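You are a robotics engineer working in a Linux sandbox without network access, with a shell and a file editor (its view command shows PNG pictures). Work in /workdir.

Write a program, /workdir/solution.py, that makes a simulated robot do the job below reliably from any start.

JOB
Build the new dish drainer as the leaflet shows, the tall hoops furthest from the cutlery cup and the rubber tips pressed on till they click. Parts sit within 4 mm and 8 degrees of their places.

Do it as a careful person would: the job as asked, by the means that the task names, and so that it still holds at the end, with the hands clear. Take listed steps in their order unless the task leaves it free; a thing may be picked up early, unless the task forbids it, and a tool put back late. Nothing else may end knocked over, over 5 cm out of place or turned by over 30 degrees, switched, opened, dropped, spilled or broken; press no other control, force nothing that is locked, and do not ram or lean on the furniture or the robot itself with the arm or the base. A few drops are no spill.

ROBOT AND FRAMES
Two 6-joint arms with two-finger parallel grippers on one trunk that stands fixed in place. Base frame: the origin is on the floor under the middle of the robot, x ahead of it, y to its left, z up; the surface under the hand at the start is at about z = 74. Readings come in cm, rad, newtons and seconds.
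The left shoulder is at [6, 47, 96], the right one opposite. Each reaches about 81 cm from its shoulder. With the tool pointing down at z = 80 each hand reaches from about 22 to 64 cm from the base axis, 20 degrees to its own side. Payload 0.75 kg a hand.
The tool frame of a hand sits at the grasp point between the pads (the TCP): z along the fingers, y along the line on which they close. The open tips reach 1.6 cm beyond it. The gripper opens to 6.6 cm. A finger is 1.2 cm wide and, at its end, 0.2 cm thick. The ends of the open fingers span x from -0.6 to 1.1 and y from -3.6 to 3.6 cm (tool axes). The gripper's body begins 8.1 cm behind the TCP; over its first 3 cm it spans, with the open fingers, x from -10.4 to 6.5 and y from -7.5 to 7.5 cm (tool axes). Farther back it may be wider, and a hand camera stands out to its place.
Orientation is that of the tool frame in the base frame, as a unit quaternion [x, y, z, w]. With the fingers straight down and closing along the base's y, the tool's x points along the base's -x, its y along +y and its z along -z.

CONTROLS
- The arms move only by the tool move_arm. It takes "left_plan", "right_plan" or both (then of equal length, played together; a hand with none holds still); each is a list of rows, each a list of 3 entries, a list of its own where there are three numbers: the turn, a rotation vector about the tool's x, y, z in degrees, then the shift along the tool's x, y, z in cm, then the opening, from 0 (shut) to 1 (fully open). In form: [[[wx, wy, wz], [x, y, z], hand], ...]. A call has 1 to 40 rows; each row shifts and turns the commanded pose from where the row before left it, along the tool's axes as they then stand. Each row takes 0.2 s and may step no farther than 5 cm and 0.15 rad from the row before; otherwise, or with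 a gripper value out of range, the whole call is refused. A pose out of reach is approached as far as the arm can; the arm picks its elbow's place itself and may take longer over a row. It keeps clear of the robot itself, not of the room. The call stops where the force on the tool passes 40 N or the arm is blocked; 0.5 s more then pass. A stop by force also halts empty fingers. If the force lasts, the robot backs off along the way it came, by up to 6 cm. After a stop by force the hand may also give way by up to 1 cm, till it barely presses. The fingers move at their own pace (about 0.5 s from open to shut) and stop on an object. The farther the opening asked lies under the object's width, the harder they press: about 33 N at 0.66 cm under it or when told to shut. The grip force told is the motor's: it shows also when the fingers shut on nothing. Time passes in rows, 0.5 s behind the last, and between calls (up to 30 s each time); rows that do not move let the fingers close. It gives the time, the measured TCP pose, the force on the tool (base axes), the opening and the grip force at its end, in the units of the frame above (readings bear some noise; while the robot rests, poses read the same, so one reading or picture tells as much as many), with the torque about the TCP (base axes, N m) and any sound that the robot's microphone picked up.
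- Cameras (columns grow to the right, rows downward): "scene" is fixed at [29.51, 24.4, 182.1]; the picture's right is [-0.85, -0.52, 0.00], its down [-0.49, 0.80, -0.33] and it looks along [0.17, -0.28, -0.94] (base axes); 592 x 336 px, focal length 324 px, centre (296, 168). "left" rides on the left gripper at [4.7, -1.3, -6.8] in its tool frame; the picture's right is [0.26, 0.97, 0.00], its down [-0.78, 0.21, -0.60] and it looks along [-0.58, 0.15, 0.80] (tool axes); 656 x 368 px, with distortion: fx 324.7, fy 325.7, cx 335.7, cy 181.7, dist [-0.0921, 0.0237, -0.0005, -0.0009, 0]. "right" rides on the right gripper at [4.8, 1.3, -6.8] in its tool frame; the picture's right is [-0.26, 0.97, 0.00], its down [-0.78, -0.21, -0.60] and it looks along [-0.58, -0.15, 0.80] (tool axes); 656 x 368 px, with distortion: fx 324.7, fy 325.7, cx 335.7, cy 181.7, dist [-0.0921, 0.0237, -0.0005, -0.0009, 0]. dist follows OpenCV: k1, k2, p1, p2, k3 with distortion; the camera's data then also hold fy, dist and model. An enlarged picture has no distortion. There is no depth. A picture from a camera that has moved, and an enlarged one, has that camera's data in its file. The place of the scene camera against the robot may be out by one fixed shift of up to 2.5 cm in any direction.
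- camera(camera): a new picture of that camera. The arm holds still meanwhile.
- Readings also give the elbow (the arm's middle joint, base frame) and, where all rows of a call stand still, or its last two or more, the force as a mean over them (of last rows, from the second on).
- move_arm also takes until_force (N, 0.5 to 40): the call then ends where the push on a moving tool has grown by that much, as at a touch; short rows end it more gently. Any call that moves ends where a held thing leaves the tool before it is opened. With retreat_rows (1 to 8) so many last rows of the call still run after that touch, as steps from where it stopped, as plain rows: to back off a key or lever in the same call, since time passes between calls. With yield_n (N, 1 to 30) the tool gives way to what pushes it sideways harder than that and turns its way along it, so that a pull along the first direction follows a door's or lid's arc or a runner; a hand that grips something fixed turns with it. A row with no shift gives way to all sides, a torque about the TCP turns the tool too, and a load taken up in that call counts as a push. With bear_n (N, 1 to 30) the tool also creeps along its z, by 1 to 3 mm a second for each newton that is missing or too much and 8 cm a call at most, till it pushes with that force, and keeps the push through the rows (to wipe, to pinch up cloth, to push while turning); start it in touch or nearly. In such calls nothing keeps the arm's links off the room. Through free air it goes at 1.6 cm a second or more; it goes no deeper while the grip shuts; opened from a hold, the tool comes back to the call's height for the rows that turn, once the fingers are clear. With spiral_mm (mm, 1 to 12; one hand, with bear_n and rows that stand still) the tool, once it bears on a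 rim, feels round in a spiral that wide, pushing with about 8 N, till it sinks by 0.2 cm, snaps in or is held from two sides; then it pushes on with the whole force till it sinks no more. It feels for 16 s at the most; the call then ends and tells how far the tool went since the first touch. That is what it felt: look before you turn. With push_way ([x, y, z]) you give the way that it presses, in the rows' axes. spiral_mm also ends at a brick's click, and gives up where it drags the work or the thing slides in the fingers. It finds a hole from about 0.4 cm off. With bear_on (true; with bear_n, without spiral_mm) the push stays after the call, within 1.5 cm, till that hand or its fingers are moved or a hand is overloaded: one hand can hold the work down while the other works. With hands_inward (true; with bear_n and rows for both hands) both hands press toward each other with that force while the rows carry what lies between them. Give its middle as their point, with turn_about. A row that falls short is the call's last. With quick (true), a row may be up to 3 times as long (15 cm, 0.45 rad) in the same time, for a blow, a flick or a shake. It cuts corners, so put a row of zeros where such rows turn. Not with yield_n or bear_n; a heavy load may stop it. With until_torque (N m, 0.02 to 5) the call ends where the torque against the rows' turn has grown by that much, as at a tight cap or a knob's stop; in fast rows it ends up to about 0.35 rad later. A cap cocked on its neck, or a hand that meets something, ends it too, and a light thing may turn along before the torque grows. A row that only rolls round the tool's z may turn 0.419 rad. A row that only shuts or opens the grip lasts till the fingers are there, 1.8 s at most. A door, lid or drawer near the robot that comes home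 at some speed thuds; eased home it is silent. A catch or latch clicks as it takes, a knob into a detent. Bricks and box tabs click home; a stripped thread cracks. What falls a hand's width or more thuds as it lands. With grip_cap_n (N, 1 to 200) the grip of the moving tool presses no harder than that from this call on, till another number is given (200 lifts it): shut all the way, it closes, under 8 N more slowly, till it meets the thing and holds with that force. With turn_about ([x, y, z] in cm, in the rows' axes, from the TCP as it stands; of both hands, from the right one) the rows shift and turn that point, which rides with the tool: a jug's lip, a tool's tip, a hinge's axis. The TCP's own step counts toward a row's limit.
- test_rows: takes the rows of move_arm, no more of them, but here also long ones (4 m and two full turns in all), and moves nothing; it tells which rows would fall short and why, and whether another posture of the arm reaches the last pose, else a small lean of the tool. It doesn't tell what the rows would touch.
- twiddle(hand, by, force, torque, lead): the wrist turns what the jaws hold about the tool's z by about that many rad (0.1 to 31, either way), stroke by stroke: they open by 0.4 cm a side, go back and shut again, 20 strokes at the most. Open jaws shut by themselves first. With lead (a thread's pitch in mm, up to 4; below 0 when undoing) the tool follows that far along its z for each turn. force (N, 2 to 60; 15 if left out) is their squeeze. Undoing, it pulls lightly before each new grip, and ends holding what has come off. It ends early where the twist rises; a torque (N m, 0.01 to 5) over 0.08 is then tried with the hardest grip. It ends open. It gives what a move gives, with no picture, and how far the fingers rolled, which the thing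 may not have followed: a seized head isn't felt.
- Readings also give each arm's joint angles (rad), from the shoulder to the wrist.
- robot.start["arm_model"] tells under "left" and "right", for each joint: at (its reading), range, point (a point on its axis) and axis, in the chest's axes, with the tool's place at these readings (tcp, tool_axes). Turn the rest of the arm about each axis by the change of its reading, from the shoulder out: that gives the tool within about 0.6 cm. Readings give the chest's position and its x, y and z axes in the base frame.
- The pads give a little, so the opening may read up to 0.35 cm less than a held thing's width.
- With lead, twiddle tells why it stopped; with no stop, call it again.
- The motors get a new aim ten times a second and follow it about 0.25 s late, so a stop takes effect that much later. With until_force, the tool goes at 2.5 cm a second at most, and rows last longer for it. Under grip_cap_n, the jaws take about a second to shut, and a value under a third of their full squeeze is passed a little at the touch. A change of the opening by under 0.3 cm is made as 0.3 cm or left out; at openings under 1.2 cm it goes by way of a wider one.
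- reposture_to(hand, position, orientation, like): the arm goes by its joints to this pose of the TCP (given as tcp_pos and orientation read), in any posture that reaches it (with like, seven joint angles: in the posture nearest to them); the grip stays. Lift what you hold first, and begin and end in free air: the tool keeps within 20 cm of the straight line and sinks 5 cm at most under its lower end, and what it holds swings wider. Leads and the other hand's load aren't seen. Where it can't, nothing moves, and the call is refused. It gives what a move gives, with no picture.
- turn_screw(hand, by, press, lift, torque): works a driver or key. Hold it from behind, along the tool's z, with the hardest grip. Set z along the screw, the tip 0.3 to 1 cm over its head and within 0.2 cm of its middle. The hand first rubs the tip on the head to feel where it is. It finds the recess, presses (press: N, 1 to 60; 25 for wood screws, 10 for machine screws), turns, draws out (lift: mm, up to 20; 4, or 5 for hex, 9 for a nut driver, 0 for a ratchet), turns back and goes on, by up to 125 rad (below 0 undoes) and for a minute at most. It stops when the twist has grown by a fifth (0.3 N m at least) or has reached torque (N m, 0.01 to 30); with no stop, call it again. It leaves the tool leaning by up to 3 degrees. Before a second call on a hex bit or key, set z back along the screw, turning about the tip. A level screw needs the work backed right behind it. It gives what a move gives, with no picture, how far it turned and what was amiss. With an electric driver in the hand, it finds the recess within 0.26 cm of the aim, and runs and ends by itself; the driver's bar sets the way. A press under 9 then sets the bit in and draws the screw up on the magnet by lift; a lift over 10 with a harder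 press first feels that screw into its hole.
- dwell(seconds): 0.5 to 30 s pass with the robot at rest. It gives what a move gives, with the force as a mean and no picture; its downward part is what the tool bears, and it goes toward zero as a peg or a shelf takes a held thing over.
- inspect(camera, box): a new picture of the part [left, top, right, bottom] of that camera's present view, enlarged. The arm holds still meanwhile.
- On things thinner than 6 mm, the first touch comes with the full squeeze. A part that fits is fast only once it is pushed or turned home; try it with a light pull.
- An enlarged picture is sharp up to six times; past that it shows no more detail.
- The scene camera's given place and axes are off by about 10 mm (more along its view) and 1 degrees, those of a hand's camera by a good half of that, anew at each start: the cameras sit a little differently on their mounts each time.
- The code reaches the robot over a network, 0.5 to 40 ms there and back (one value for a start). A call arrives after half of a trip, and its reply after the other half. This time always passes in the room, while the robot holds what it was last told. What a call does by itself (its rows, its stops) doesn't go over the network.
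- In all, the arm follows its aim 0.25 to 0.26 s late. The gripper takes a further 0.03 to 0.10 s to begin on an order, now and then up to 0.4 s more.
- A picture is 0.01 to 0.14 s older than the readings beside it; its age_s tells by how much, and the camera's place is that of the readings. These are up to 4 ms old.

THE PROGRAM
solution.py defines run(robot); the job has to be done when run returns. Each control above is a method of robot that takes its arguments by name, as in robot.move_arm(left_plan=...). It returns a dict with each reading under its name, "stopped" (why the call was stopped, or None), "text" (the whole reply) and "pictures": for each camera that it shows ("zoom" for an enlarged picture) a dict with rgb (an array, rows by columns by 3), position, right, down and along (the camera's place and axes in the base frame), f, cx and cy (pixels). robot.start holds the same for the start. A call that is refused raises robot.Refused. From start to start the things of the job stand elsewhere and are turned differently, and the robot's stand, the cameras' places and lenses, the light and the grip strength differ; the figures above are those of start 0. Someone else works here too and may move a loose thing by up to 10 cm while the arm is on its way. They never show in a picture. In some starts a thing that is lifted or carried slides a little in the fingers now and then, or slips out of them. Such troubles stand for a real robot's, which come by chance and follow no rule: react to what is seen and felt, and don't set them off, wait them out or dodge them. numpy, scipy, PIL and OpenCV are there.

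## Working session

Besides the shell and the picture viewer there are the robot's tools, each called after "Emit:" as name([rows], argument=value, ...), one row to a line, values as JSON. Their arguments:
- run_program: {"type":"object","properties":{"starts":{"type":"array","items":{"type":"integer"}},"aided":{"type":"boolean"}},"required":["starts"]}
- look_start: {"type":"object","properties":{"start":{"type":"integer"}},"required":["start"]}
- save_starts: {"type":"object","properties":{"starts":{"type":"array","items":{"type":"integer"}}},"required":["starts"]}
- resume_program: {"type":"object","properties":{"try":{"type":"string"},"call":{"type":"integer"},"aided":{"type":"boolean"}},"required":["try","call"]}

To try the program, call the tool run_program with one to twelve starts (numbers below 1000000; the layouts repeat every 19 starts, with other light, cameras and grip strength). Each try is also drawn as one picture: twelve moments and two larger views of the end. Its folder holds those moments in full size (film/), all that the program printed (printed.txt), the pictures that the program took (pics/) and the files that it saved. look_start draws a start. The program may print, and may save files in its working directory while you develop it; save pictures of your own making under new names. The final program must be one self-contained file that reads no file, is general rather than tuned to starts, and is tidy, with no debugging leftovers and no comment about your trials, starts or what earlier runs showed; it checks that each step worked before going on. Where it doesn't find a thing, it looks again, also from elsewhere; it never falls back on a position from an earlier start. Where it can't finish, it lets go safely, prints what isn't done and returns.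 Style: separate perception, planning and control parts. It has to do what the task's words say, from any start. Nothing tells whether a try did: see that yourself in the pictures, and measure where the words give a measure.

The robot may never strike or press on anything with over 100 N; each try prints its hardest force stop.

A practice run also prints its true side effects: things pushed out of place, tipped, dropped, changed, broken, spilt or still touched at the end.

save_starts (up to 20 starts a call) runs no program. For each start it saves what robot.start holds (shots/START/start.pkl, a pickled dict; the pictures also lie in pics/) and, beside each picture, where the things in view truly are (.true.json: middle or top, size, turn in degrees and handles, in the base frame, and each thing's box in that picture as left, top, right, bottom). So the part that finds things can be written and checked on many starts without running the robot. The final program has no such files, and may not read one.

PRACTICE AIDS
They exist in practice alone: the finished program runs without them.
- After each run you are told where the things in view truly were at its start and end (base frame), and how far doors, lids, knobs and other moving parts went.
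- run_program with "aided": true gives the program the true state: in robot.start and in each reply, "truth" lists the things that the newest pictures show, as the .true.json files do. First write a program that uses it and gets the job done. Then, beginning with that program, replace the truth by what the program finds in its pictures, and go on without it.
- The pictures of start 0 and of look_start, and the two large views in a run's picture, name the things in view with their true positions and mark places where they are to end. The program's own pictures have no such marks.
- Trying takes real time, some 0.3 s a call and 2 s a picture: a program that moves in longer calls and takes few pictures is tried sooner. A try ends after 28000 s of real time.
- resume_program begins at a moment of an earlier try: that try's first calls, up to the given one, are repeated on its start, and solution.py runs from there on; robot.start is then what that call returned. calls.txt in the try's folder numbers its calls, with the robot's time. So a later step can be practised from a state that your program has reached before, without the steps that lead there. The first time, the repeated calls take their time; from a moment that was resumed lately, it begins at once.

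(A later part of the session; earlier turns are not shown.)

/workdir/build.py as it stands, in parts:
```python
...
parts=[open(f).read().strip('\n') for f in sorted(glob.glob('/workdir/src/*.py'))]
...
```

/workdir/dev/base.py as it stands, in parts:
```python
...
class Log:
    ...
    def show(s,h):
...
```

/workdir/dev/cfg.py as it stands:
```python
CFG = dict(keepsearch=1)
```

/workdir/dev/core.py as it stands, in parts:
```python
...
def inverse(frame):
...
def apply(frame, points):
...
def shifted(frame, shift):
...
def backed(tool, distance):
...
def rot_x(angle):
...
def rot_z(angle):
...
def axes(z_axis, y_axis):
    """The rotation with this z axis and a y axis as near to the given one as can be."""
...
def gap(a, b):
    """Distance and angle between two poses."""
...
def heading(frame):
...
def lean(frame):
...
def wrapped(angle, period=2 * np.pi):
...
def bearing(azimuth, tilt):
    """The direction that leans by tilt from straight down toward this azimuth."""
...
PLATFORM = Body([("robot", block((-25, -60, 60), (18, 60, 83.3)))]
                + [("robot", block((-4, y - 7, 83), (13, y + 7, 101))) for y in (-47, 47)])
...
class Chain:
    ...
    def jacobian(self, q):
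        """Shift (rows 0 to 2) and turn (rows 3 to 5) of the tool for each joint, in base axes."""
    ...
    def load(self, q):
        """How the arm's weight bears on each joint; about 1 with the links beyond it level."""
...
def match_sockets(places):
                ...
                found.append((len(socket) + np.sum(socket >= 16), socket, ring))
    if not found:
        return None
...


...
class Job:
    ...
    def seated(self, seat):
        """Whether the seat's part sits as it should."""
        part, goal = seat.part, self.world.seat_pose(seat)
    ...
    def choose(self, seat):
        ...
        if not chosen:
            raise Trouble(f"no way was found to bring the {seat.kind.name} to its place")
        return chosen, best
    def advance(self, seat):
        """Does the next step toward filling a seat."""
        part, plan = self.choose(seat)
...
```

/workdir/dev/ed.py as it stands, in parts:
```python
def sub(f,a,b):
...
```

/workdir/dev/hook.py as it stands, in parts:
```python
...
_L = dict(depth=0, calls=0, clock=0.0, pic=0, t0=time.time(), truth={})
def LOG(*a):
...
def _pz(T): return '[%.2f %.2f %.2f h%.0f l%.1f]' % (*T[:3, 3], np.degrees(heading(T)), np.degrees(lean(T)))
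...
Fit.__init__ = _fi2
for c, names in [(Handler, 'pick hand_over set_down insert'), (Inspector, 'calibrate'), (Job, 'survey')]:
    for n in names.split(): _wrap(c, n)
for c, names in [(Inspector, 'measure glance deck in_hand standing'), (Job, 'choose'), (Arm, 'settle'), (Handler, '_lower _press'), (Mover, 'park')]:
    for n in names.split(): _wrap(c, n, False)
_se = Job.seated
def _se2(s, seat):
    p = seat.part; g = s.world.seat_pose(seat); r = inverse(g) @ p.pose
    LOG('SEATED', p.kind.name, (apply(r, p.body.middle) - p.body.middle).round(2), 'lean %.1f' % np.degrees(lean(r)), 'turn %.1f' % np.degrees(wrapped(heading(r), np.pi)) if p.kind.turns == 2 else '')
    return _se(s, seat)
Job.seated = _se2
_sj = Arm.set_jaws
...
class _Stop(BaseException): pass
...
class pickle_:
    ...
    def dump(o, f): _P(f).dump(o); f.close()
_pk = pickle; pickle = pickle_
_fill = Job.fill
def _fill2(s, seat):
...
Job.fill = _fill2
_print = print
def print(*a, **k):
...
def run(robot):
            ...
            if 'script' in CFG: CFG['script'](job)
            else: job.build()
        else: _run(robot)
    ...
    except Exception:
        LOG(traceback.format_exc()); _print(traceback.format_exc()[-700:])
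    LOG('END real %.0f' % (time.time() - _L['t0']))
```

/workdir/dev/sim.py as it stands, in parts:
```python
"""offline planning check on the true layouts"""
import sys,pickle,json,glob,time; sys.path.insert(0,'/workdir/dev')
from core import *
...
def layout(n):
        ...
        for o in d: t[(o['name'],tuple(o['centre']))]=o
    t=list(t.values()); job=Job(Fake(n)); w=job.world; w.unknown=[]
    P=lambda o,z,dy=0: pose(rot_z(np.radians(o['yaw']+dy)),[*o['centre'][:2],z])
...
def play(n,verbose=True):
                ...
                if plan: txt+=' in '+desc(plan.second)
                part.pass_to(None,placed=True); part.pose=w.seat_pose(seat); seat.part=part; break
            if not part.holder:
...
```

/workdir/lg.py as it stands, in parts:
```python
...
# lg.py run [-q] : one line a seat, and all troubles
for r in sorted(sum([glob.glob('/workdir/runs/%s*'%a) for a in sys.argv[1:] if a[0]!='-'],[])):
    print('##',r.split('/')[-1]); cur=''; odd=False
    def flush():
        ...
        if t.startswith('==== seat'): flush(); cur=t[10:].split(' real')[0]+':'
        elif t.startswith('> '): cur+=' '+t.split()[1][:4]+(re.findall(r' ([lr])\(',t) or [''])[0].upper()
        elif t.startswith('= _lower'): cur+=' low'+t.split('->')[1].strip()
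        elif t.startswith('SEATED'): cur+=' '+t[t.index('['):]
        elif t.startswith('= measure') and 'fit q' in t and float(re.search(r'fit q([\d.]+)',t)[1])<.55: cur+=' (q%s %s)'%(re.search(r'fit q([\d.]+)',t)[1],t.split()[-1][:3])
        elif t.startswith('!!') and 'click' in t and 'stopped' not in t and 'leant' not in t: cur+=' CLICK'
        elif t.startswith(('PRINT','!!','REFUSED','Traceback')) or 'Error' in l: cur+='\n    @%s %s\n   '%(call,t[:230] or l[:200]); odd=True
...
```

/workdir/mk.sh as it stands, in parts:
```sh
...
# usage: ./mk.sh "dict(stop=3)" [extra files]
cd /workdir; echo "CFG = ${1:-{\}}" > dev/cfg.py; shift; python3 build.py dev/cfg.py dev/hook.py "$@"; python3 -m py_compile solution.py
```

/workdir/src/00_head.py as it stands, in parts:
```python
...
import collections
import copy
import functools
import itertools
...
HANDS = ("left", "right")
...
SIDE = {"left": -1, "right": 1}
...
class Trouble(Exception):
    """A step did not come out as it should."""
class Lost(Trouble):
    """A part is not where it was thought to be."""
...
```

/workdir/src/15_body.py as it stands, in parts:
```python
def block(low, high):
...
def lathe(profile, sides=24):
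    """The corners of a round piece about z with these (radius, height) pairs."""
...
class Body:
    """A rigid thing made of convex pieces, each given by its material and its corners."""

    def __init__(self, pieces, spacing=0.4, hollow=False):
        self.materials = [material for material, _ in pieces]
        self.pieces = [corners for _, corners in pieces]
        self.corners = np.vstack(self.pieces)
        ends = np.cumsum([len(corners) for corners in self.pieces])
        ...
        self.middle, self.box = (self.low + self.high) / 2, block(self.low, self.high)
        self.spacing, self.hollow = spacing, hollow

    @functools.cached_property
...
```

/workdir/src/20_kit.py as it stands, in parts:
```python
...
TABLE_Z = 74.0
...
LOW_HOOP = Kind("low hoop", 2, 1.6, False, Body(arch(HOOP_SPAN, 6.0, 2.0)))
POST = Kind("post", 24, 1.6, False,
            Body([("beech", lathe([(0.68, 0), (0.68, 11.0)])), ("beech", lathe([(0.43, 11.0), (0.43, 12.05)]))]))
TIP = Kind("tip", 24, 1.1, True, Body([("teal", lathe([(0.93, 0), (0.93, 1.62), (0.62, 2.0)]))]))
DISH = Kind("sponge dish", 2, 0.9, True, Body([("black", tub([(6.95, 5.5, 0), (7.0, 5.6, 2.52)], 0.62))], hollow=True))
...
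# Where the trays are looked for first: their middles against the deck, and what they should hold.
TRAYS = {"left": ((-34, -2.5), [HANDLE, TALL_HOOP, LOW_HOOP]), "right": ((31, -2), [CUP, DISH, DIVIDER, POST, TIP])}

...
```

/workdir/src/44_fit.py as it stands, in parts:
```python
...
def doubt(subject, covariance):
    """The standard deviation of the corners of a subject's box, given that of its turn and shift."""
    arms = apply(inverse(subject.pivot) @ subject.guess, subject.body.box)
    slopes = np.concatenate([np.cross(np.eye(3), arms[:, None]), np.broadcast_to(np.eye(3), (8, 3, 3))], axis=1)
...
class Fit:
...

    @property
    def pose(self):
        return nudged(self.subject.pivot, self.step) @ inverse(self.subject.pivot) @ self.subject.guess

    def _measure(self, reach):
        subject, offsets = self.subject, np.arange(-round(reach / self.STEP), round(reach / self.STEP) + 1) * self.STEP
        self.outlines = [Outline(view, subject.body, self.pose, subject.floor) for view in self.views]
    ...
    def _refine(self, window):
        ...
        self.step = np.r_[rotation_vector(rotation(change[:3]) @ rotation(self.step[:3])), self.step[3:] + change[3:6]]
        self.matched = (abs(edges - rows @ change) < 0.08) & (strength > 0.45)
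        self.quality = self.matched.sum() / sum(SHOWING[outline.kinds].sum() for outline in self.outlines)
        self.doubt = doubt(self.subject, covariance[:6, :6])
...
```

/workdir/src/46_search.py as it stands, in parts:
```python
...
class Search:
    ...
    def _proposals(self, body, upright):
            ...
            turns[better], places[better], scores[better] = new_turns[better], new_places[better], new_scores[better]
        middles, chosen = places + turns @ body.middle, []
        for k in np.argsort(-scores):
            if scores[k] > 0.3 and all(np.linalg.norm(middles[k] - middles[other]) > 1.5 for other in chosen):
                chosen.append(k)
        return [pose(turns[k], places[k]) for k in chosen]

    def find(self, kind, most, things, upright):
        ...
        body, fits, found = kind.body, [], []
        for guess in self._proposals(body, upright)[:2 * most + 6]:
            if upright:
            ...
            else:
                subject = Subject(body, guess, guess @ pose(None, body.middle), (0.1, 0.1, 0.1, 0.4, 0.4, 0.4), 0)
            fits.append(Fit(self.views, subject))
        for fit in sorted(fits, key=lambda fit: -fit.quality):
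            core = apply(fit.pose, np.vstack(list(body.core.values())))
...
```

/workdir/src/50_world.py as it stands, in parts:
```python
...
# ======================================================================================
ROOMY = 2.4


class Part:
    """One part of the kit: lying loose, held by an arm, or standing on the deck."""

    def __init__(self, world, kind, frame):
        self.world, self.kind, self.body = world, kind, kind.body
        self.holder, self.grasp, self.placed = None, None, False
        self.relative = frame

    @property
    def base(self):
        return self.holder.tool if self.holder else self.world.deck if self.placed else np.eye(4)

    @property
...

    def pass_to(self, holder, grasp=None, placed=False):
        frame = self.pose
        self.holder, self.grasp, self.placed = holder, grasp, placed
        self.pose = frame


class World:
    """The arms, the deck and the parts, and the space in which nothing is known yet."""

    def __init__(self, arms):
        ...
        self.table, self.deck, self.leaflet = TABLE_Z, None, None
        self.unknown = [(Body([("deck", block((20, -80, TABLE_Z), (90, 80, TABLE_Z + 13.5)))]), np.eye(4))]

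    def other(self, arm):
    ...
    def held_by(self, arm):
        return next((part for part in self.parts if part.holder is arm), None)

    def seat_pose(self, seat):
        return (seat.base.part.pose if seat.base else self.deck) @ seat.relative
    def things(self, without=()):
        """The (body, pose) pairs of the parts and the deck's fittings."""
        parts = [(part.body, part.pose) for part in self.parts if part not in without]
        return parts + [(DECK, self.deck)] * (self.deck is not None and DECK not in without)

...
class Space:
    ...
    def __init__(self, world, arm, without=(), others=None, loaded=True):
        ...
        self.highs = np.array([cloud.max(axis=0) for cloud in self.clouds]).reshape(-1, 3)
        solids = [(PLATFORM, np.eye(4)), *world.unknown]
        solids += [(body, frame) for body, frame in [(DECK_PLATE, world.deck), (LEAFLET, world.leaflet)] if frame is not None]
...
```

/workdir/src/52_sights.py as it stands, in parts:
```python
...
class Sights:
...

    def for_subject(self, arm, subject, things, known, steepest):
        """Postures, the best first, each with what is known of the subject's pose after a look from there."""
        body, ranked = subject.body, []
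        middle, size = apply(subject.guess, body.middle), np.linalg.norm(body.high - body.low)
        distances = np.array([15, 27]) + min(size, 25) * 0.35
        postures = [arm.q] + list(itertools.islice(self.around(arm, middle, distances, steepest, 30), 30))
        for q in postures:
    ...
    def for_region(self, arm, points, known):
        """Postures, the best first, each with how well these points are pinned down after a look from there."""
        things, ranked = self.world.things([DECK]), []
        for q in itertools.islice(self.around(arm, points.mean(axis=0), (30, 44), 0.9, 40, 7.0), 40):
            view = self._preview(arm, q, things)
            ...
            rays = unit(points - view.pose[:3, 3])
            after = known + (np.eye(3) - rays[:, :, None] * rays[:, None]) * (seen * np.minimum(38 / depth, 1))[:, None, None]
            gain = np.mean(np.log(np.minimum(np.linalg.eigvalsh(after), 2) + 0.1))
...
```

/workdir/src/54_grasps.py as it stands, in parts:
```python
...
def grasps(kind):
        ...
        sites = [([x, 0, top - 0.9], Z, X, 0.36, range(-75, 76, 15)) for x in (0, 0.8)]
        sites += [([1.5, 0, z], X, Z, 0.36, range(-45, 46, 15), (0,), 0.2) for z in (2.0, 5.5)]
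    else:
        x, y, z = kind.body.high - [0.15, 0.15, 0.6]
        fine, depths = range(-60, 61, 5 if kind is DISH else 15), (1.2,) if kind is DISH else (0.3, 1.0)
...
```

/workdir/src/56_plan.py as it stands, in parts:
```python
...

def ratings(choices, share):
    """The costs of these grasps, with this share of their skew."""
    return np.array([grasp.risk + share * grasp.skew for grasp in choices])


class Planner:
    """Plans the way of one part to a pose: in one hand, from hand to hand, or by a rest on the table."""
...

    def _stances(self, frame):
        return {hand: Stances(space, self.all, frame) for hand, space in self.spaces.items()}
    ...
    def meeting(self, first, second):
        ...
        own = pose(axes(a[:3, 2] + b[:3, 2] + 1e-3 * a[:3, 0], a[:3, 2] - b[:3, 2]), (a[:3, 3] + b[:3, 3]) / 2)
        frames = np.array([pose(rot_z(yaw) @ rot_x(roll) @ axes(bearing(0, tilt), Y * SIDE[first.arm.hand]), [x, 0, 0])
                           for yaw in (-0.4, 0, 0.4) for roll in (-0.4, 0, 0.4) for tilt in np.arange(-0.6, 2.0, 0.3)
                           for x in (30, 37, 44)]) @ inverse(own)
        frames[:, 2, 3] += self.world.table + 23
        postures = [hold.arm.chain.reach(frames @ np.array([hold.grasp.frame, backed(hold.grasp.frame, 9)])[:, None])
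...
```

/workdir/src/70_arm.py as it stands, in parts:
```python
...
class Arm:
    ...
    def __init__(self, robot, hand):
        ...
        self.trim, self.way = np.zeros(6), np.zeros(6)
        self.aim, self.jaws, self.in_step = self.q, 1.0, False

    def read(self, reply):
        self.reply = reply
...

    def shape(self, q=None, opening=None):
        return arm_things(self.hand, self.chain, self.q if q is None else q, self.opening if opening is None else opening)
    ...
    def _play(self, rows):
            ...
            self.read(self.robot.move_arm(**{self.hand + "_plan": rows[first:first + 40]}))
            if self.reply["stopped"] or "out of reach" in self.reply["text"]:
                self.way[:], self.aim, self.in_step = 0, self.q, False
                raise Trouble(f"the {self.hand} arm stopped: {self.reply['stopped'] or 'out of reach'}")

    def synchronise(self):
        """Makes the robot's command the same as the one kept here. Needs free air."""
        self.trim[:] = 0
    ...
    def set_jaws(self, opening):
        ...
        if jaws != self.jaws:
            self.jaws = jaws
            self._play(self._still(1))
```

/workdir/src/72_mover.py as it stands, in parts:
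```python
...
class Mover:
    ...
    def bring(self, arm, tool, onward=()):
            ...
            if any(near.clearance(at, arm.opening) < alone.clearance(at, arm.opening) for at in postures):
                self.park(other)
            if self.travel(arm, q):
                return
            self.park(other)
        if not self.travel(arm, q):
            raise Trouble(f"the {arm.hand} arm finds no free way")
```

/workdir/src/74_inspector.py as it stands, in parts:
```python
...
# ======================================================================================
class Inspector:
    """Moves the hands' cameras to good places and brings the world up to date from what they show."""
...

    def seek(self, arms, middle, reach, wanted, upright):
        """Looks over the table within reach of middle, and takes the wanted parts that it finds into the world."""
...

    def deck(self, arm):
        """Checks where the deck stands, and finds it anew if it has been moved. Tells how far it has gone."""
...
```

```bash
cd /workdir; python3 - <<'E'
import sys; sys.path.insert(0,'dev')
from ed import sub
# bodies
sub('15_body.py','''    """A rigid thing made of convex pieces, each given by its material and its corners."""

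    def __init__(self, pieces, spacing=0.4, hollow=False):''','''    """A rigid thing made of convex pieces, each given by its material and its corners.

    Its marks are the points by which its pose is judged: the corners of its box, or the ends of its axis.
    """

    def __init__(self, pieces, spacing=0.4, hollow=False, turned=False):''')
sub('15_body.py','''        self.spacing, self.hollow = spacing, hollow
''','''        self.marks = self.box * Z if turned else self.box
        self.feet, self.size = self.marks[::2], np.linalg.norm(self.high - self.low)
        self.spacing, self.hollow = spacing, hollow
''')
sub('20_kit.py','''POST = Kind("post", 24, 1.6, False,
            Body([("beech", lathe([(0.68, 0), (0.68, 11.0)])), ("beech", lathe([(0.43, 11.0), (0.43, 12.05)]))]))''','''POST = Kind("post", 24, 1.6, False, Body(
    [("beech", lathe([(0.68, 0), (0.68, 11.0)])), ("beech", lathe([(0.43, 11.0), (0.43, 12.05)]))], turned=True))''')
sub('20_kit.py','''(0.62, 2.0)]))]))''','''(0.62, 2.0)]))], turned=True))''')
sub('44_fit.py','''"""The standard deviation of the corners of a subject's box, given that of its turn and shift."""
    arms = apply(inverse(subject.pivot) @ subject.guess, subject.body.box)''','''"""The standard deviation of a subject's marks, given that of its turn and shift."""
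    arms = apply(inverse(subject.pivot) @ subject.guess, subject.body.marks)''')
sub('44_fit.py','''        self.matched = (abs(edges - rows @ change) < 0.08) & (strength > 0.45)
''','''        inner, outer = (tones[np.arange(self.count), np.clip(peak + step, 0, len(offsets) - 1)] for step in (-8, 8))
        self.matched = (abs(edges - rows @ change) < 0.08) & (strength > 0.45) & (inner - outer > 0.15)
''')
# search
sub('46_search.py','''        middles, chosen = places + turns @ body.middle, []
        for k in np.argsort(-scores):
            if scores[k] > 0.3 and all(np.linalg.norm(middles[k] - middles[other]) > 1.5 for other in chosen):
                chosen.append(k)
''','''        middles, chosen = places + turns @ body.middle, []
        for k in np.argsort(-scores):
            near = np.linalg.norm(middles[chosen] - middles[k], axis=1) < 1.5
            if scores[k] > 0.3 and not np.any(near & (turns[chosen, :, 2] @ turns[k, :, 2] > 0.8)):
                chosen.append(k)
''')
sub('46_search.py','''[:2 * most + 6]:''','''[:2 * most + (6 if upright else 20)]:''')
sub('46_search.py','''(0.1, 0.1, 0.1, 0.4, 0.4, 0.4), 0)''','''(min(1 / body.size, 0.3),) * 3 + (0.4,) * 3, 0)''')
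sub('46_search.py','''        for fit in sorted(fits, key=lambda fit: -fit.quality):''','''        for fit in sorted(fits, key=lambda fit: -fit.quality - 0.05 * body.hollow * fit.pose[2, 2]):''')
# world
sub('50_world.py','''    """One part of the kit: lying loose, held by an arm, or standing on the deck."""
''','''    """One part of the kit: lying loose, held by an arm, or placed on the deck or on a carrier, which is another part."""
''')
sub('50_world.py','''        self.holder, self.grasp, self.placed = None, None, False
        self.relative = frame

    @property
    def base(self):
        return self.holder.tool if self.holder else self.world.deck if self.placed else np.eye(4)
''','''        self.holder, self.grasp, self.placed, self.carrier = None, None, False, None
        self.relative, self.mishaps = frame, 0

    @property
    def base(self):
        if self.placed:
            return self.carrier.pose if self.carrier else self.world.deck
        return self.holder.tool if self.holder else np.eye(4)
''')
sub('50_world.py','''    def pass_to(self, holder, grasp=None, placed=False):
        frame = self.pose
        self.holder, self.grasp, self.placed = holder, grasp, placed
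        self.pose = frame
''','''    def pass_to(self, holder, grasp=None, seat=None):
        frame = self.pose
        self.holder, self.grasp, self.placed = holder, grasp, seat is not None
        self.carrier = seat.base.part if seat and seat.base else None
        self.pose = frame
''')
sub('50_world.py','''        self.unknown = [(Body([("deck", block((20, -80, TABLE_Z), (90, 80, TABLE_Z + 13.5)))]), np.eye(4))]
''','''        self.surveyed = False
''')
sub('50_world.py','''"""The arms, the deck and the parts, and the space in which nothing is known yet."""''','''"""The arms, the deck and the parts. Until it is surveyed, anything may stand anywhere on the table."""''')
sub('50_world.py','''ROOMY = 2.4
''','''ROOMY = 2.4
OVER_THE_TABLE = Body([("deck", block((20, -80, TABLE_Z), (90, 80, TABLE_Z + 13.5)))])
''')
sub('50_world.py','''solids = [(PLATFORM, np.eye(4)), *world.unknown]''','''solids = [(PLATFORM, np.eye(4))] + [(OVER_THE_TABLE, np.eye(4))] * (not world.surveyed)''')
sub('50_world.py','''for part in self.parts if part not in without]
''','''for part in self.parts
                 if part not in without and not (part.carrier and part.carrier in without)]
''')
# sights
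sub('52_sights.py','''    def for_subject(self, arm, subject, things, known, steepest):''','''    def for_subject(self, arm, subject, things, known, steepest, may_stay):''')
sub('52_sights.py','''        middle, size = apply(subject.guess, body.middle), np.linalg.norm(body.high - body.low)
        distances = np.array([15, 27]) + min(size, 25) * 0.35
        postures = [arm.q] + list(''','''        middle, distances = apply(subject.guess, body.middle), np.array([15, 27]) + min(body.size, 25) * 0.35
        postures = [arm.q] * may_stay + list(''')
sub('52_sights.py','''        things, ranked = self.world.things([DECK]), []
        for q in itertools.islice(self.around(arm, points.mean(axis=0), (30, 44), 0.9, 40, 7.0), 40):''','''        things, ranked, size = self.world.things([DECK]), [], np.ptp(points, axis=0).max() / 2
        for q in itertools.islice(self.around(arm, points.mean(axis=0), (size + 14, size + 28), 0.9, 40, 0.45 * size), 40):''')
sub('52_sights.py','''np.minimum(38 / depth, 1)''','''np.minimum((size + 22) / depth, 1)''')
# planner
sub('56_plan.py','''def ratings(choices, share):
    """The costs of these grasps, with this share of their skew."""
    return np.array([grasp.risk + share * grasp.skew for grasp in choices])


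''','')
sub('56_plan.py','''    def _stances(self, frame):''','''    def _ratings(self, choices, share):
        """The costs of these grasps, with this share of their skew. After mishaps, other grasps get their chance."""
        chance = np.random.default_rng(self.part.mishaps).uniform(0, max(self.part.mishaps - 1, 0), len(choices))
        return np.array([grasp.risk + share * grasp.skew for grasp in choices]) + chance * (len(choices) > 1)

    def _stances(self, frame):''')
s=open('src/56_plan.py').read()
import re
s=re.sub(r'(?<![_\w])ratings\(','self._ratings(',s); open('src/56_plan.py','w').write(s)
sub('56_plan.py','''        frames = np.array([pose(rot_z(yaw) @ rot_x(roll) @ axes(bearing(0, tilt), Y * SIDE[first.arm.hand]), [x, 0, 0])
                           for yaw in (-0.4, 0, 0.4) for roll in (-0.4, 0, 0.4) for tilt in np.arange(-0.6, 2.0, 0.3)
                           for x in (30, 37, 44)]) @ inverse(own)
''','''        frames = np.array([pose(rot_z(yaw) @ rot_x(roll) @ axes(bearing(0, tilt), Y * SIDE[first.arm.hand]), [x, 0, 0])
                           for yaw in (-0.4, 0, 0.4) for roll in (-0.4, 0, 0.4) for tilt in np.arange(-0.6, 2.0, 0.3)
                           for x in self.world.leaflet[0, 3] - np.array([12, 6, 0])]) @ inverse(own)
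''')
sub('54_grasps.py','''        sites += [([1.5, 0, z], X, Z, 0.36, range(-45, 46, 15), (0,), 0.2) for z in (2.0, 5.5)]
''','''        sites += [([1.5, 0, z], X, Z, 0.36, range(-45, 46, 15), (0,), 0.2) for z in (2.0, 5.5)]
        sites += [([0, 0, z], Y, Z, 4.8, range(-45, 46, 15), (0,), 0.6, (1.5,)) for z in (3.0, 5.0)]
''')
# arm
sub('70_arm.py','''        self.aim, self.jaws, self.in_step = self.q, 1.0, False
''','''        self.aim, self.jaws, self.in_step = self.q, 1.0, False
        self.gripped, self.snaps = 0.0, 0
''')
sub('70_arm.py','''    def shape(self''','''    @property
    def emptied(self):
        """Whether what the jaws had gripped has gone."""
        return self.opening < 0.4 * self.gripped

    def shape(self''')
sub('70_arm.py','''            if self.reply["stopped"] or "out of reach" in self.reply["text"]:''','''            self.snaps += any(line.startswith("heard") and ("snap" in line or "click" in line)
                              for line in self.reply["text"].splitlines())
            if self.reply["stopped"] or "out of reach" in self.reply["text"]:''')
sub('70_arm.py','''{self.reply['stopped'] or 'out of reach'}")
''','''{self.reply['stopped'] or 'out of reach'}")
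            if self.emptied:
                raise Trouble(f"the {self.hand} hand has lost what it held")
''')
sub('70_arm.py','''            self.jaws = jaws
            self._play(self._still(1))
''','''            self.jaws, self.gripped = jaws, 0.0
            self._play(self._still(1))

    def grip(self):
        """Shuts the jaws, and gives the width at which they stop."""
        self.set_jaws(0)
        self.gripped = self.opening
        return self.gripped

    def feel(self):
        """Stands still for a moment, so that the jaws follow what they hold."""
        self.read(self.robot.dwell(seconds=1.0))
''')
sub('72_mover.py','''            self.park(other)
        if not self.travel(arm, q):
            raise Trouble(f"the {arm.hand} arm finds no free way")''','''            self.park(other)
        if not self.travel(arm, q):
            self.park(arm)
            if not self.travel(arm, q):
                raise Trouble(f"the {arm.hand} arm finds no free way")''')
s=open('src/74_inspector.py').read()
i,j=s.index("    def seek("),s.index("    def deck(")
s=s[:i]+'''    def seek(self, arms, low, high, count=6):
        """A search over this box, made of new pictures from these arms, or None if they cannot look there."""
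        points = np.array(list(itertools.product(*np.linspace(0.9 * low + 0.1 * high, 0.1 * low + 0.9 * high, 5).T)))
        known, views = np.zeros((len(points), 3, 3)), []
        for arm in arms:
            self._free(arm)
            for _ in range(count // len(arms)):
                after = self._visit(arm, self.sights.for_region(arm, points, known))
                if after is not None:
                    known = after
                    views.append(self._snap(arm))
        return Search(views, low, high, self.world.table) if len(views) > 1 else None

    def _fit(self, views, subject):
        fit = Fit(views, subject)
        if fit.quality > self.GOOD:
            return fit
        wide = Fit(views, subject._replace(spread=np.multiply(subject.spread, 3.5)))
        return max(fit, Fit(views, subject._replace(guess=wide.pose)), key=lambda fit: fit.quality)

    def measure(self, arm, subject, without, steepest=1.3, fewest=2):
        """The fit of a subject to new pictures from this arm, or None if it does not show."""
        self._free(arm)
        things, views, fit = self.world.things(without), [], None
        known = np.diag(1 / np.square(subject.spread))
        while len(views) < fewest + 2:
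            known = self._visit(arm, self.sights.for_subject(arm, subject, things, known, steepest, not views))
            if known is None:
                break
            views.append(covered(self._snap(arm, subject), things))
            if len(views) >= fewest:
                fit = self._fit(views, subject)
                if fit.quality < self.GOOD and len(views) > fewest:
                    fit = max(fit, self._fit(views[-fewest:], subject), key=lambda fit: fit.quality)
                if fit.quality > self.GOOD and fit.doubt < 0.07:
                    break
        return fit if fit and fit.quality > self.FAIR else None

    def _update(self, arm, part, subject):
        fit = self.measure(arm, subject, [part])
        if not fit:
            raise Lost(part)
        part.pose = fit.pose

    def in_hand(self, part):
        """Measures with the other hand's camera how a part sits in the fingers."""
        subject = Subject(part.body, part.pose, backed(part.holder.tool, -0.5), (0.05, 0.08, 0.04, 0.3, 0.15, 0.3), 0)
        self._update(self.world.other(part.holder), part, subject)

    def at_rest(self, arm, part):
        """Measures a part that no hand holds."""
        self._update(arm, part, resting(part))

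    def near_hand(self, part):
        """Searches all round the fingers for a part that has swung in them. Tells whether it is there."""
        arm, reach = part.holder, part.body.size + 1
        search = self.seek([self.world.other(arm)], arm.tool[:3, 3] - reach, arm.tool[:3, 3] + reach, 4)
        for frame in search.find(part.kind, 1, self.world.things([part]), upright=False) if search else []:
            if part.body.clearance(frame, apply(arm.tool, np.outer([-1, 0, 1], Z)), 9) < 1:
                part.pose = frame
                return True
        return False

    def glance(self, arm, part):
        """Tells whether a part shows, from where the hand stands, as it should, and then corrects its pose a little."""
        subject = resting(part)._replace(pivot=backed(arm.tool, -STAND_OFF), spread=(0.02, 0.02, 0.03, 0.15, 0.2, 0.06))
        fit = Fit([covered(self._snap(arm), self.world.things([part]))], subject)
        if fit.quality > self.GOOD:
            part.pose = fit.pose
        return fit.quality > self.GOOD

    def overview(self, parts):
        """Looks over the deck, and gives those of these parts that do not show clearly where they should be."""
        world, unclear = self.world, []
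        corners = apply(world.deck, block((-17, -12, 1), (17, 12, 13)))
        views = []
        for arm in world.arms.values():
            search = self.seek([arm], corners.min(axis=0), corners.max(axis=0), 3)
            views += search.views if search else []
            self.mover.park(arm)
        for part in parts:
            fit = Fit([covered(view, world.things([part])) for view in views], resting(part)) if views else None
            if fit and fit.quality > self.GOOD and fit.doubt < 0.12:
                part.pose = fit.pose
            else:
                unclear.append(part)
        return unclear

'''+s[j:]
s=s.replace('''class Inspector:''','''def resting(part):
    """The subject for a part that no hand holds."""
    frame, turn = part.pose, 0.04 if part.kind.turns == 2 else 1e-3
    hidden = part.kind.depth + 0.1 if part.placed and part.kind is not TIP else holder_height(part.kind)
    return Subject(part.body, frame, frame, (0.04, 0.04, turn, 0.15, 0.15, 0.3), frame[2, 3] + hidden if lean(frame) < 0.25 else 0)


class Inspector:''')
open('src/74_inspector.py','w').write(s)
E
cat > src/76_handler.py <<'E'
# ======================================================================================
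# Control: handling parts
# ======================================================================================
TCP = np.zeros((1, 3))


class Handler:
    """Picks parts up, passes them from hand to hand, sets them down and puts them in their seats."""

    def __init__(self, world, mover, inspector):
        self.world, self.mover, self.inspector = world, mover, inspector

    def _grip(self, arm, part, grasp):
        """Goes in from the stand-off and shuts the jaws on the part."""
        tool = part.pose @ grasp.frame
        arm.glide(backed(tool, STAND_OFF * 0.65), 5)
        arm.settle(backed(tool, STAND_OFF * 0.6), TCP, 0.1)
        arm.glide(tool, 3)
        if np.linalg.norm(arm.miss(tool, TCP)) > 0.7 or arm.settle(tool, TCP, 0.12, tries=3) > 0.3:
            raise Trouble(f"the fingers did not get round the {part.kind.name}")
        if not max(grasp.width - 0.55, 0.08) < arm.grip() < grasp.width + 0.35:
            arm.set_jaws(grasp.opening)
            raise Trouble(f"the fingers did not close on the {part.kind.name}")

    def _let_go(self, part, seat=None):
        arm, opening = part.holder, part.grasp.opening
        part.pass_to(None, seat=seat)
        arm.set_jaws(opening)
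        arm.glide(backed(arm.tool, STAND_OFF), 4)
        self.mover.withdraw(arm)

    def _approach(self, arm, part, grasp):
        """Takes the open hand to the stand-off before a part."""
        tool = part.pose @ grasp.frame
        ready = backed(tool, STAND_OFF)
        self.mover.withdraw(arm)
        arm.set_jaws(grasp.opening)
        self.mover.bring(arm, Space(self.world, arm, others=[]).way_out(ready, Z, grasp.opening), [ready, tool])
        arm.glide(ready, 8)

    def pick(self, part, hold):
        arm, grasp = hold.arm, hold.grasp
        part.pose = hold.frame
        self._approach(arm, part, grasp)
        if not self.inspector.glance(arm, part):
            self.inspector.at_rest(arm, part)
            self._approach(arm, part, grasp)
        self._grip(arm, part, grasp)
        part.pass_to(arm, grasp)
        arm.glide(shifted(arm.tool, 2.5 * Z), 4)
        self.mover.withdraw(arm)

    def hand_over(self, part, hold):
        giver, taker, grasp = part.holder, hold.arm, hold.grasp
        self.mover.bring(giver, hold.frame @ inverse(part.relative))
        self.inspector.in_hand(part)
        if hands_apart(part.grasp.moved(inverse(part.relative)), grasp, giver.hand) < 0.3:
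            raise Trouble(f"the {part.kind.name} has slid in the fingers")
        tool = part.pose @ grasp.frame
        taker.set_jaws(grasp.opening)
        self.mover.bring(taker, Space(self.world, taker).way_out(tool, -tool[:3, 2], grasp.opening, STAND_OFF))
        self._grip(taker, part, grasp)
        opening = part.grasp.opening
        part.pass_to(taker, grasp)
        giver.set_jaws(opening)
        giver.glide(Space(self.world, giver).way_out(giver.tool, -giver.tool[:3, 2], opening, STAND_OFF), 5)

    def _over(self, part, frame, height):
        """The tool pose that holds the part so high over this pose."""
        return shifted(frame, height * Z) @ inverse(part.relative)

    def _bring_over(self, part, frame, height):
        arm, low, there = part.holder, self._over(part, frame, height), self._over(part, frame, 0)
        self.mover.bring(arm, Space(self.world, arm, others=[]).way_out(low, Z, arm.opening), [low, there, backed(there, STAND_OFF)])

    def _check_in_hand(self, part):
        """Measures how the part sits in the fingers, and gives up the plan if that has changed much."""
        before = part.relative
        self.inspector.in_hand(part)
        if np.linalg.norm(apply(before, part.body.marks) - apply(part.relative, part.body.marks), axis=1).max() > 1.2:
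            raise Trouble(f"the {part.kind.name} has slid in the fingers")

    def set_down(self, part, hold):
        arm = part.holder
        self._bring_over(part, hold.frame, 3)
        self._check_in_hand(part)
        arm.glide(self._over(part, hold.frame, 0.6), 5)
        arm.glide(self._over(part, hold.frame, -0.1), 2)
        part.pose = hold.frame
        self._let_go(part)
        self.inspector.at_rest(self.world.other(arm), part)

    def put_away(self, part):
        """Lays a part, just as it is held, on the table in front of the deck."""
        corners = apply(part.pose, part.body.corners)
        foot = np.r_[corners[:, :2].mean(axis=0), min(corners[:, 2].min(), part.holder.tool[2, 3] - 2)]
        frame = shifted(part.pose, apply(self.world.deck, [8 * SIDE[part.holder.hand], -15.5, 0.2]) - foot)
        self._bring_over(part, frame, 3)
        part.holder.glide(self._over(part, frame, 0), 3)
        self._let_go(part)

    def _goal(self, part, seat):
        """The seat's pose, turned as the part is."""
        return min(self.world.seat_pose(seat) @ turns(part.kind), key=lambda frame: gap(frame, part.pose)[1])

    def _offset(self, part, goal):
        """How far the part's feet are beside their places, and how high over them."""
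        offsets = apply(part.pose, part.body.feet) - apply(goal, part.body.feet)
        return np.linalg.norm(offsets[:, :2], axis=1).max(), offsets[:, 2].mean()

    def _line_up(self, part, goal):
        """Comes down in short steps till the part is just over its seat and in line with it."""
        arm, depth = part.holder, part.kind.depth
        for tolerance in (0.07, 0.09, 0.12, 0.15):
            arm.glide(self._over(part, goal, depth + 1.5), 5)
            for height in (1.1, 0.8, 0.55, 0.35):
                arm.follow([arm.readings_for(self._over(part, goal, depth + height))], 0.15, learn=0.6)
            if self._offset(part, goal)[0] < tolerance:
                break
        return self._offset(part, goal)[0]

    def _lower(self, part, goal):
        """Lowers a part into its seat as far as it goes freely. Tells whether that is far enough."""
        heights = [0.5] if part.kind is TIP else [*np.arange(part.kind.depth - 1.0, 0.5, -2.2), -0.35]
        for height in heights:
            part.holder.glide(self._over(part, goal, height), 3)
            if self._offset(part, goal)[1] > height + 0.8:
                return False
        return True

    def _press(self, part, goal):
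        """Presses a tip harder and harder till it clicks or slides aside. Tells whether it clicked."""
        arm, snaps = part.holder, part.holder.snaps
        q = arm.readings_for(self._over(part, goal, 0))
        for force in (6, 10, 14, 18, 22):
            arm.bear(q, force)
            if arm.snaps > snaps or self._offset(part, goal)[0] > 0.35:
                break
        arm.bear(arm.q, 0)
        return arm.snaps > snaps

    def insert(self, part, seat, hold):
        arm, observer, height = part.holder, self.world.other(part.holder), part.kind.depth + 2
        self._bring_over(part, hold.frame, height)
        if seat.base:
            self.inspector.at_rest(observer, seat.base.part)
        elif self.inspector.deck(observer) > 1.0:
            raise Trouble("the deck has been moved")
        arm.glide(self._over(part, self._goal(part, seat), height), 8)
        self._check_in_hand(part)
        goal, snaps = self._goal(part, seat), arm.snaps
        self._line_up(part, goal)
        if not self._lower(part, goal) or part.kind is TIP and arm.snaps == snaps and not self._press(part, goal):
            arm.glide(self._over(part, goal, height), 4)
            raise Trouble(f"the {part.kind.name} did not go in")
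        part.pose, seat.part = goal, part
        self._let_go(part, seat)
        self.inspector.at_rest(observer, part)
E
cat > src/90_job.py <<'E'
# ======================================================================================
# The job
# ======================================================================================
class Job:
    """Fills the seats one by one, and puts right what goes wrong on the way."""

    PATIENCE = 14

    def __init__(self, robot):
        self.world = World({hand: Arm(robot, hand) for hand in HANDS})
        self.mover = Mover(self.world)
        self.inspector = Inspector(self.world, self.mover)
        self.handler = Handler(self.world, self.mover, self.inspector)
        self.seats = leaflet_steps()

    def missing(self):
        wanted = collections.Counter(seat.kind for seat in self.seats)
        return wanted - collections.Counter(part.kind for part in self.world.parts)

    def free_arms(self):
        return [arm for arm in self.world.arms.values() if not self.world.held_by(arm)]

    def nearest_arm(self, place):
        return min(self.free_arms(), key=lambda arm: np.linalg.norm(arm.chain.shoulder - place))

    def look_over(self, middle, reach, kinds, upright):
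        """Takes the missing parts of these kinds that are within reach of middle into the world."""
        world = self.world
        arms = [self.nearest_arm(np.r_[middle, world.table])] if abs(middle[1]) > 12 else self.free_arms()
        search = self.inspector.seek(arms, np.r_[middle - reach, world.table], np.r_[middle + reach, world.table + 14])
        for kind, count in self.missing().items():
            if search and kind in kinds:
                world.parts += [Part(world, kind, frame) for frame in search.find(kind, count, world.things(), upright)]

    def survey(self, hint=None):
        """Finds all missing parts: on their trays, round the hinted place, or anywhere on the table."""
        world = self.world
        for wider in (0, 4, 8):
            for place, kinds in TRAYS:
                if sum(self.missing()[kind] for kind in kinds) > (hint is not None and not wider):
                    self.look_over(apply(world.leaflet, [*place, 0])[:2], np.array([20, 17]) + wider, kinds, True)
            if self.missing() and hint is not None:
                self.look_over(hint[:2], np.array([13, 13]) + wider, self.missing(), False)
        for place in itertools.product((0, -25, 25, -48, 48), (-8, 12)):
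            if self.missing():
                self.look_over(apply(world.leaflet, [*place, 0])[:2], np.array([17, 17]), self.missing(), False)
        if self.missing():
            raise Trouble("not found: " + ", ".join(kind.name for kind in self.missing()))
        world.surveyed = True

    def find_anew(self, part):
        """Searches for a lost part. If no hand had it, its neighbours may have been moved as well."""
        world, hint = self.world, apply(part.pose, part.body.middle)
        gone = [other for other in world.parts if other is part or other.carrier is part
                or not (part.holder or part.placed or other.holder or other.placed)]
        world.parts, world.surveyed = [other for other in world.parts if other not in gone], False
        for seat in self.seats:
            seat.part = None if seat.part in gone else seat.part
        self.clear_hands()
        self.inspector.deck(self.nearest_arm(world.deck[:3, 3]))
        self.survey(hint)

    def clear_hands(self):
        for arm in self.world.arms.values():
            if not self.world.held_by(arm) and arm.jaws == 0:
                arm.set_jaws(arm.opening + 1.25)
            self.mover.withdraw(arm)

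    def recover(self, part, lost):
        """After a mishap with this part: gets the hands clear and finds out where the part is."""
        part.mishaps += 1
        if part.holder:
            part.holder.feel()
            if part.holder.emptied or lost and not self.inspector.near_hand(part):
                return self.find_anew(part)
        elif lost:
            return self.find_anew(part)
        self.clear_hands()
        if not part.holder:
            self.inspector.at_rest(self.nearest_arm(part.pose[:3, 3]), part)

    def seated(self, seat):
        """Whether the seat's part sits as it should."""
        part, goal = seat.part, self.world.seat_pose(seat)
        offset = apply(part.pose, part.body.middle) - apply(goal, part.body.middle)
        turn = abs(wrapped(heading(inverse(goal) @ part.pose), np.pi)) if part.kind.turns == 2 else 0
        return part.kind is TIP or np.linalg.norm(offset) < 0.36 and max(turn, lean(inverse(goal) @ part.pose)) < np.radians(6.5)

    def choose(self, seat):
        """The part to go on with, and the best plan for it. A part in a hand comes first, then a stray one."""
        world, best, chosen = self.world, NO_PLAN, None
        loose = sorted((part for part in world.parts if part.kind is seat.kind and not part.placed), key=lambda part: part.pose[0, 3])
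        strays = [part for part in loose if lean(part.pose) > 0.25 or abs(apply(inverse(world.deck), part.pose[:3, 3])[0]) < 18]
        for part in [part for part in loose if part.holder] or strays or loose:
            plan = Planner(world, part, world.seat_pose(seat)).plan(best.cost - 0.3)
            if plan.cost < best.cost - 0.3:
                best, chosen = plan, part
        if not chosen:
            raise Trouble(f"no way was found to bring the {seat.kind.name} to its place")
        return chosen, best

    def advance(self, seat, part, plan):
        """Does the next step toward filling a seat."""
        if not part.holder:
            self.handler.pick(part, plan.first)
        elif plan.way == "pass":
            self.handler.hand_over(part, plan.second)
        elif plan.way == "rest":
            self.handler.set_down(part, plan.second)
        else:
            self.handler.insert(part, seat, plan.second)

    def attempt(self, action, part):
        """Does something with a part, and recovers if it goes wrong."""
        for _ in range(4):
            try:
                return action()
            except Trouble as trouble:
                print(f"Looking again, as {trouble}.")
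                lost = isinstance(trouble, Lost) and trouble.part in self.world.parts
                part = trouble.part if lost else part
                action = functools.partial(self.recover, part, lost) if part in self.world.parts else self.survey
        raise Trouble(f"there was no getting over a mishap with the {part.kind.name}")

    def empty_seat(self):
        """The first seat that is still to be filled. A part that sits badly counts as loose again."""
        for seat in self.seats:
            if seat.part and not self.seated(seat):
                print(f"The {seat.kind.name} does not sit right.")
                seat.part.pass_to(None)
                seat.part.mishaps += 1
                seat.part = None
        held = [part.kind for part in self.world.parts if part.holder]
        empty = [seat for seat in self.seats if not seat.part and (not seat.base or seat.base.part)]
        return next((seat for seat in empty if seat.kind in held or not held), None)

    def build(self):
        steps = collections.Counter()
        while seat := self.empty_seat():
            steps[seat] += 1
            if steps[seat] > self.PATIENCE:
                raise Trouble(f"the {seat.kind.name} would not go in")
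            part, plan = self.choose(seat)
            self.attempt(functools.partial(self.advance, seat, part, plan), part)

    def check(self):
        """Looks at all parts once more."""
        for part in self.inspector.overview([seat.part for seat in self.seats]):
            if part in self.world.parts:
                self.attempt(functools.partial(self.inspector.at_rest, self.nearest_arm(part.pose[:3, 3]), part), part)

    def complete(self):
        for _ in range(3):
            self.build()
            self.check()
            if not self.empty_seat():
                return
        raise Trouble("not all parts stay in their places")

    def park(self):
        for arm in self.world.arms.values():
            self.mover.park(arm)

    def leave(self):
        """Puts down what the hands hold, and takes them out of the way."""
        for arm in self.world.arms.values():
            with contextlib.suppress(Trouble):
                if part := self.world.held_by(arm):
                    self.handler.put_away(part)
            with contextlib.suppress(Trouble):
                self.mover.park(arm)

    def run(self):
        try:
            self.park()
            self.inspector.calibrate()
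            self.survey()
            self.complete()
            print("The drainer is built.")
        except Trouble as trouble:
            undone = collections.Counter(seat.kind.name for seat in self.seats if not seat.part)
            print(f"Gave up: {trouble}. Not put in:", ", ".join(f"{name} ({count})" for name, count in undone.items()))
        self.leave()


def run(robot):
    Job(robot).run()
E
python3 - <<'E'
import sys; sys.path.insert(0,'/workdir/dev')
from ed import sub
sub('00_head.py','import copy\n','import contextlib\nimport copy\n')
sub('20_kit.py','''TRAYS = {"left": ((-34, -2.5), [HANDLE, TALL_HOOP, LOW_HOOP]), "right": ((31, -2), [CUP, DISH, DIVIDER, POST, TIP])}''','''TRAYS = [((-34, -2.5), [HANDLE, TALL_HOOP, LOW_HOOP]), ((31, -2), [CUP, DISH, DIVIDER, POST, TIP])]''')
sub('90_job.py','''        for kind, count in self.missing().items():
            if search and kind in kinds:
                world.parts += [Part(world, kind, frame) for frame in search.find(kind, count, world.things(), upright)]''','''        for kind in kinds if search else []:
            if count := self.missing()[kind]:
                world.parts += [Part(world, kind, frame) for frame in search.find(kind, count, world.things(), upright)]''')
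h='dev/hook.py'
sub(h,"'measure glance deck in_hand standing'","'measure glance deck in_hand at_rest near_hand'")
sub(h,"(Handler, '_lower _press')","(Handler, '_line_up _lower _press')")
sub(h,"(Job, 'survey')]","(Job, 'survey recover find_anew check')]")
sub(h,"_se = Job.seated\ndef _se2(s, seat):\n    p = seat.part; g = s.world.seat_pose(seat); r = inverse(g) @ p.pose\n","_se = Job.seated\ndef _se2(s, seat):\n    p = seat.part; g = s.world.seat_pose(seat); r = inverse(g) @ p.pose\n    if getattr(p, '_shown', None) is p.relative: return _se(s, seat)\n    p._shown = p.relative\n")
s=open('/workdir/'+h).read()
i,j=s.index("_fill = Job.fill"),s.index("_print = print")
s=s[:i]+'''_ch = Job.choose
def _ch2(s, seat):
    k = s.seats.index(seat)
    if k >= CFG.get('stop', 99): raise _Stop()
    if k != _L.get('seat'):
        _L['seat'] = k
        if k == 0 and 'calobj' in _L:
            LOG('cal', ''.join(map(str, _L['cal'])), 'table %.2f' % s.world.table, _pz(s.world.deck), *[np.degrees(a.chain.error[:6]).round(1) for a in s.world.arms.values()])
        os.makedirs('state', exist_ok=True); pickle.dump(s, open('state/%02d_%d.pkl' % (k, _L['calls']), 'wb'))
        LOG('==== seat', k, seat.kind.name, 'real %.0f' % (time.time() - _L['t0']))
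    return _ch(s, seat)
Job.choose = _ch2
_fo = Arm.follow
def _fo2(s, path, *a, **k):
    q0, t0 = s.q, s.trim.copy(); _fo(s, path, *a, **k)
    _L.setdefault('moves', []).append((s.hand, len(path), k.get('learn', 0), q0, path[-1], s.aim, s.q, s.way.copy(), t0, s.chain.load(s.q), s.chain.jacobian(s.q)))
Arm.follow = _fo2
'''+s[j:]
s=s.replace("else: job.build()","else: job.complete(); job.leave()").replace("    LOG('END real","    pickle.dump(_L.get('moves'), open('moves.pkl', 'wb'))\n    LOG('END real").replace("_print(traceback.format_exc()[-700:])","_print(traceback.format_exc()[-300:])")
open('/workdir/'+h,'w').write(s)
sub('dev/sim.py',"w.unknown=[]","w.surveyed=True")
sub('dev/sim.py',"part.pass_to(None,placed=True)","part.pass_to(None,seat=seat)")
sub('./lg.py',"""        elif t.startswith('= _lower'): cur+=' low'+t.split('->')[1].strip()""","""        elif t.startswith('= _line_up'): cur+=' '+t.split('->')[1].strip()
        elif t.startswith('bear'): cur+=' b'+t.split()[1]
        elif t.startswith('= glance') and 'False' in t: cur+=' (glance q%s %s)'%(re.search(r'fit q([\\d.]+)',t)[1],t.split()[-1][:3])""")
sub('./lg.py',"'click' in t and","'heard: snap' in t and")
sub('./lg.py',"        elif t.startswith('> '):","        elif t.startswith('> check'): flush(); cur='check:'\n        elif t.startswith('> '):")
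sub('./lg.py',"cur+=' '+t[t.index('['):]","cur+=' %.2f'%sum(float(x)**2 for x in t[t.index('[')+1:t.index(']')].split())**.5+'/'+t.split('lean ')[1].split()[0]")
E
./mk.sh "dict(keepsearch=1,keep=.65)"; cd dev; python3 dbg2.py 13
```

```text
13 0.0 p2.5 0.0 0.4 0.4 0.4 1.7 0.5 0.7 1.4 0.7 p4.0 0.2 0.9 r3.5 0.7 2.2 - 0.0 | dish  in r(3.3,2.5 p4 l0 c1.1)
```

Emit:
run_program(starts=[5,4])

```text
start 5: the program ran to its end; ended at 2114 s after 1189 calls; force stops 0; side effects: none; picture: runs/024_start5/film.png
truly, at the start (base frame, cm): drainer deck middle [40.9, -3.0, 75.5], turned -91.0 degrees; tall plate hoop middle [50.0, 40.0, 79.3], turned -90.0 degrees; tall plate hoop middle [34.7, 31.3, 79.3], turned -90.0 degrees; tall plate hoop middle [50.1, 31.4, 79.3], turned -90.0 degrees; tall plate hoop middle [34.6, 39.9, 79.3], turned -90.0 degrees; low saucer hoop middle [50.0, 35.7, 77.6], turned -90.0 degrees; low saucer hoop middle [34.7, 27.0, 77.6], turned -90.0 degrees; low saucer hoop middle [50.1, 27.1, 77.6], turned -90.0 degrees; low saucer hoop middle [34.6, 35.6, 77.6], turned -90.0 degrees; beech drainer handle middle [50.1, 22.8, 77.4], turned -90.0 degrees; beech drainer handle middle [34.7, 22.7, 77.4], turned -90.0 degrees; beech glass post middle [52.2, -28.9, 80.4], turned -93.0 degrees; beech glass post middle [51.9, -34.4, 80.4], turned -93.0 degrees; beech glass post middle [51.7, -39.9, 80.4], turned -93.0 degrees; black cutlery cup middle [39.8, -30.3, 78.4], turned -93.0 degrees; teal cutlery divider middle [44.7, -42.6, 79.3], turned -93.0 degrees
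truly, at the end (base frame, cm): drainer deck middle [40.9, -3.0, 75.5], turned -91.0 degrees; tall plate hoop middle [37.1, 4.4, 80.3], turned 89.0 degrees; tall plate hoop middle [37.1, 6.8, 80.3], turned 89.0 degrees; tall plate hoop middle [37.0, 1.6, 80.3], turned -91.0 degrees; tall plate hoop middle [37.2, 9.4, 80.3], turned -91.0 degrees; low saucer hoop middle [36.7, -8.6, 78.6], turned 89.0 degrees; low saucer hoop middle [36.8, -6.0, 78.6], turned 89.0 degrees; low saucer hoop middle [36.9, -0.8, 78.6], turned -91.0 degrees; low saucer hoop middle [36.9, -3.4, 78.6], turned 89.0 degrees; beech drainer handle middle [40.5, -18.8, 78.4], turned 89.0 degrees; beech drainer handle middle [41.3, 13.1, 78.4], turned -91.0 degrees; beech glass post middle [49.0, -7.2, 81.4], turned -68.0 degrees; beech glass post middle [49.4, 7.8, 81.4], turned -130.0 degrees; beech glass post middle [49.2, 0.3, 81.4], turned 177.0 degrees; black cutlery cup middle [36.2, -13.8, 79.4], turned -92.0 degrees; teal cutlery divider middle [36.2, -13.8, 80.7], turned -92.0 degrees

start 4: the program ran to its end; ended at 2071 s after 1092 calls; force stops 0; side effects: none; picture: runs/024_start4/film.png
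truly, at the start (base frame, cm): drainer deck middle [47.7, 0.1, 75.5], turned -93.0 degrees; tall plate hoop middle [51.8, 44.7, 79.3], turned -92.0 degrees; tall plate hoop middle [36.2, 36.6, 79.3], turned -92.0 degrees; tall plate hoop middle [51.6, 36.2, 79.3], turned -92.0 degrees; tall plate hoop middle [36.4, 45.2, 79.3], turned -92.0 degrees; low saucer hoop middle [51.7, 40.4, 77.6], turned -92.0 degrees; low saucer hoop middle [36.0, 32.3, 77.6], turned -92.0 degrees; low saucer hoop middle [51.4, 31.9, 77.6], turned -92.0 degrees; low saucer hoop middle [36.3, 40.9, 77.6], turned -92.0 degrees; beech drainer handle middle [51.3, 27.6, 77.4], turned -92.0 degrees; beech drainer handle middle [35.9, 28.0, 77.4], turned -92.0 degrees; beech glass post middle [57.1, -23.8, 80.4], turned -90.0 degrees; beech glass post middle [57.1, -29.3, 80.4], turned -90.0 degrees; beech glass post middle [57.1, -34.8, 80.4], turned -90.0 degrees; black cutlery cup middle [44.8, -25.8, 78.4], turned -90.0 degrees; teal cutlery divider middle [50.3, -37.8, 79.3], turned -90.0 degrees
truly, at the end (base frame, cm): drainer deck middle [47.8, 0.1, 75.5], turned -93.0 degrees; tall plate hoop middle [44.0, 5.0, 80.3], turned 87.0 degrees; tall plate hoop middle [44.3, 12.7, 80.3], turned 87.0 degrees; tall plate hoop middle [44.1, 7.3, 80.3], turned -93.0 degrees; tall plate hoop middle [44.2, 10.2, 80.3], turned -93.0 degrees; low saucer hoop middle [43.5, -5.5, 78.6], turned -93.0 degrees; low saucer hoop middle [43.9, 2.3, 78.6], turned 88.0 degrees; low saucer hoop middle [43.6, -2.8, 78.6], turned 87.0 degrees; low saucer hoop middle [43.8, -0.4, 78.6], turned 87.0 degrees; beech drainer handle middle [47.1, -15.8, 78.4], turned 87.0 degrees; beech drainer handle middle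 [48.4, 15.9, 78.4], turned -93.0 degrees; beech glass post middle [56.1, 3.2, 81.4], turned 7.0 degrees; beech glass post middle [55.8, -4.3, 81.4], turned -64.0 degrees; beech glass post middle [56.5, 10.7, 81.4], turned -107.0 degrees; black cutlery cup middle [42.8, -10.6, 79.4], turned 87.0 degrees; teal cutlery divider middle [42.8, -10.6, 80.7], turned -93.0 degrees
```

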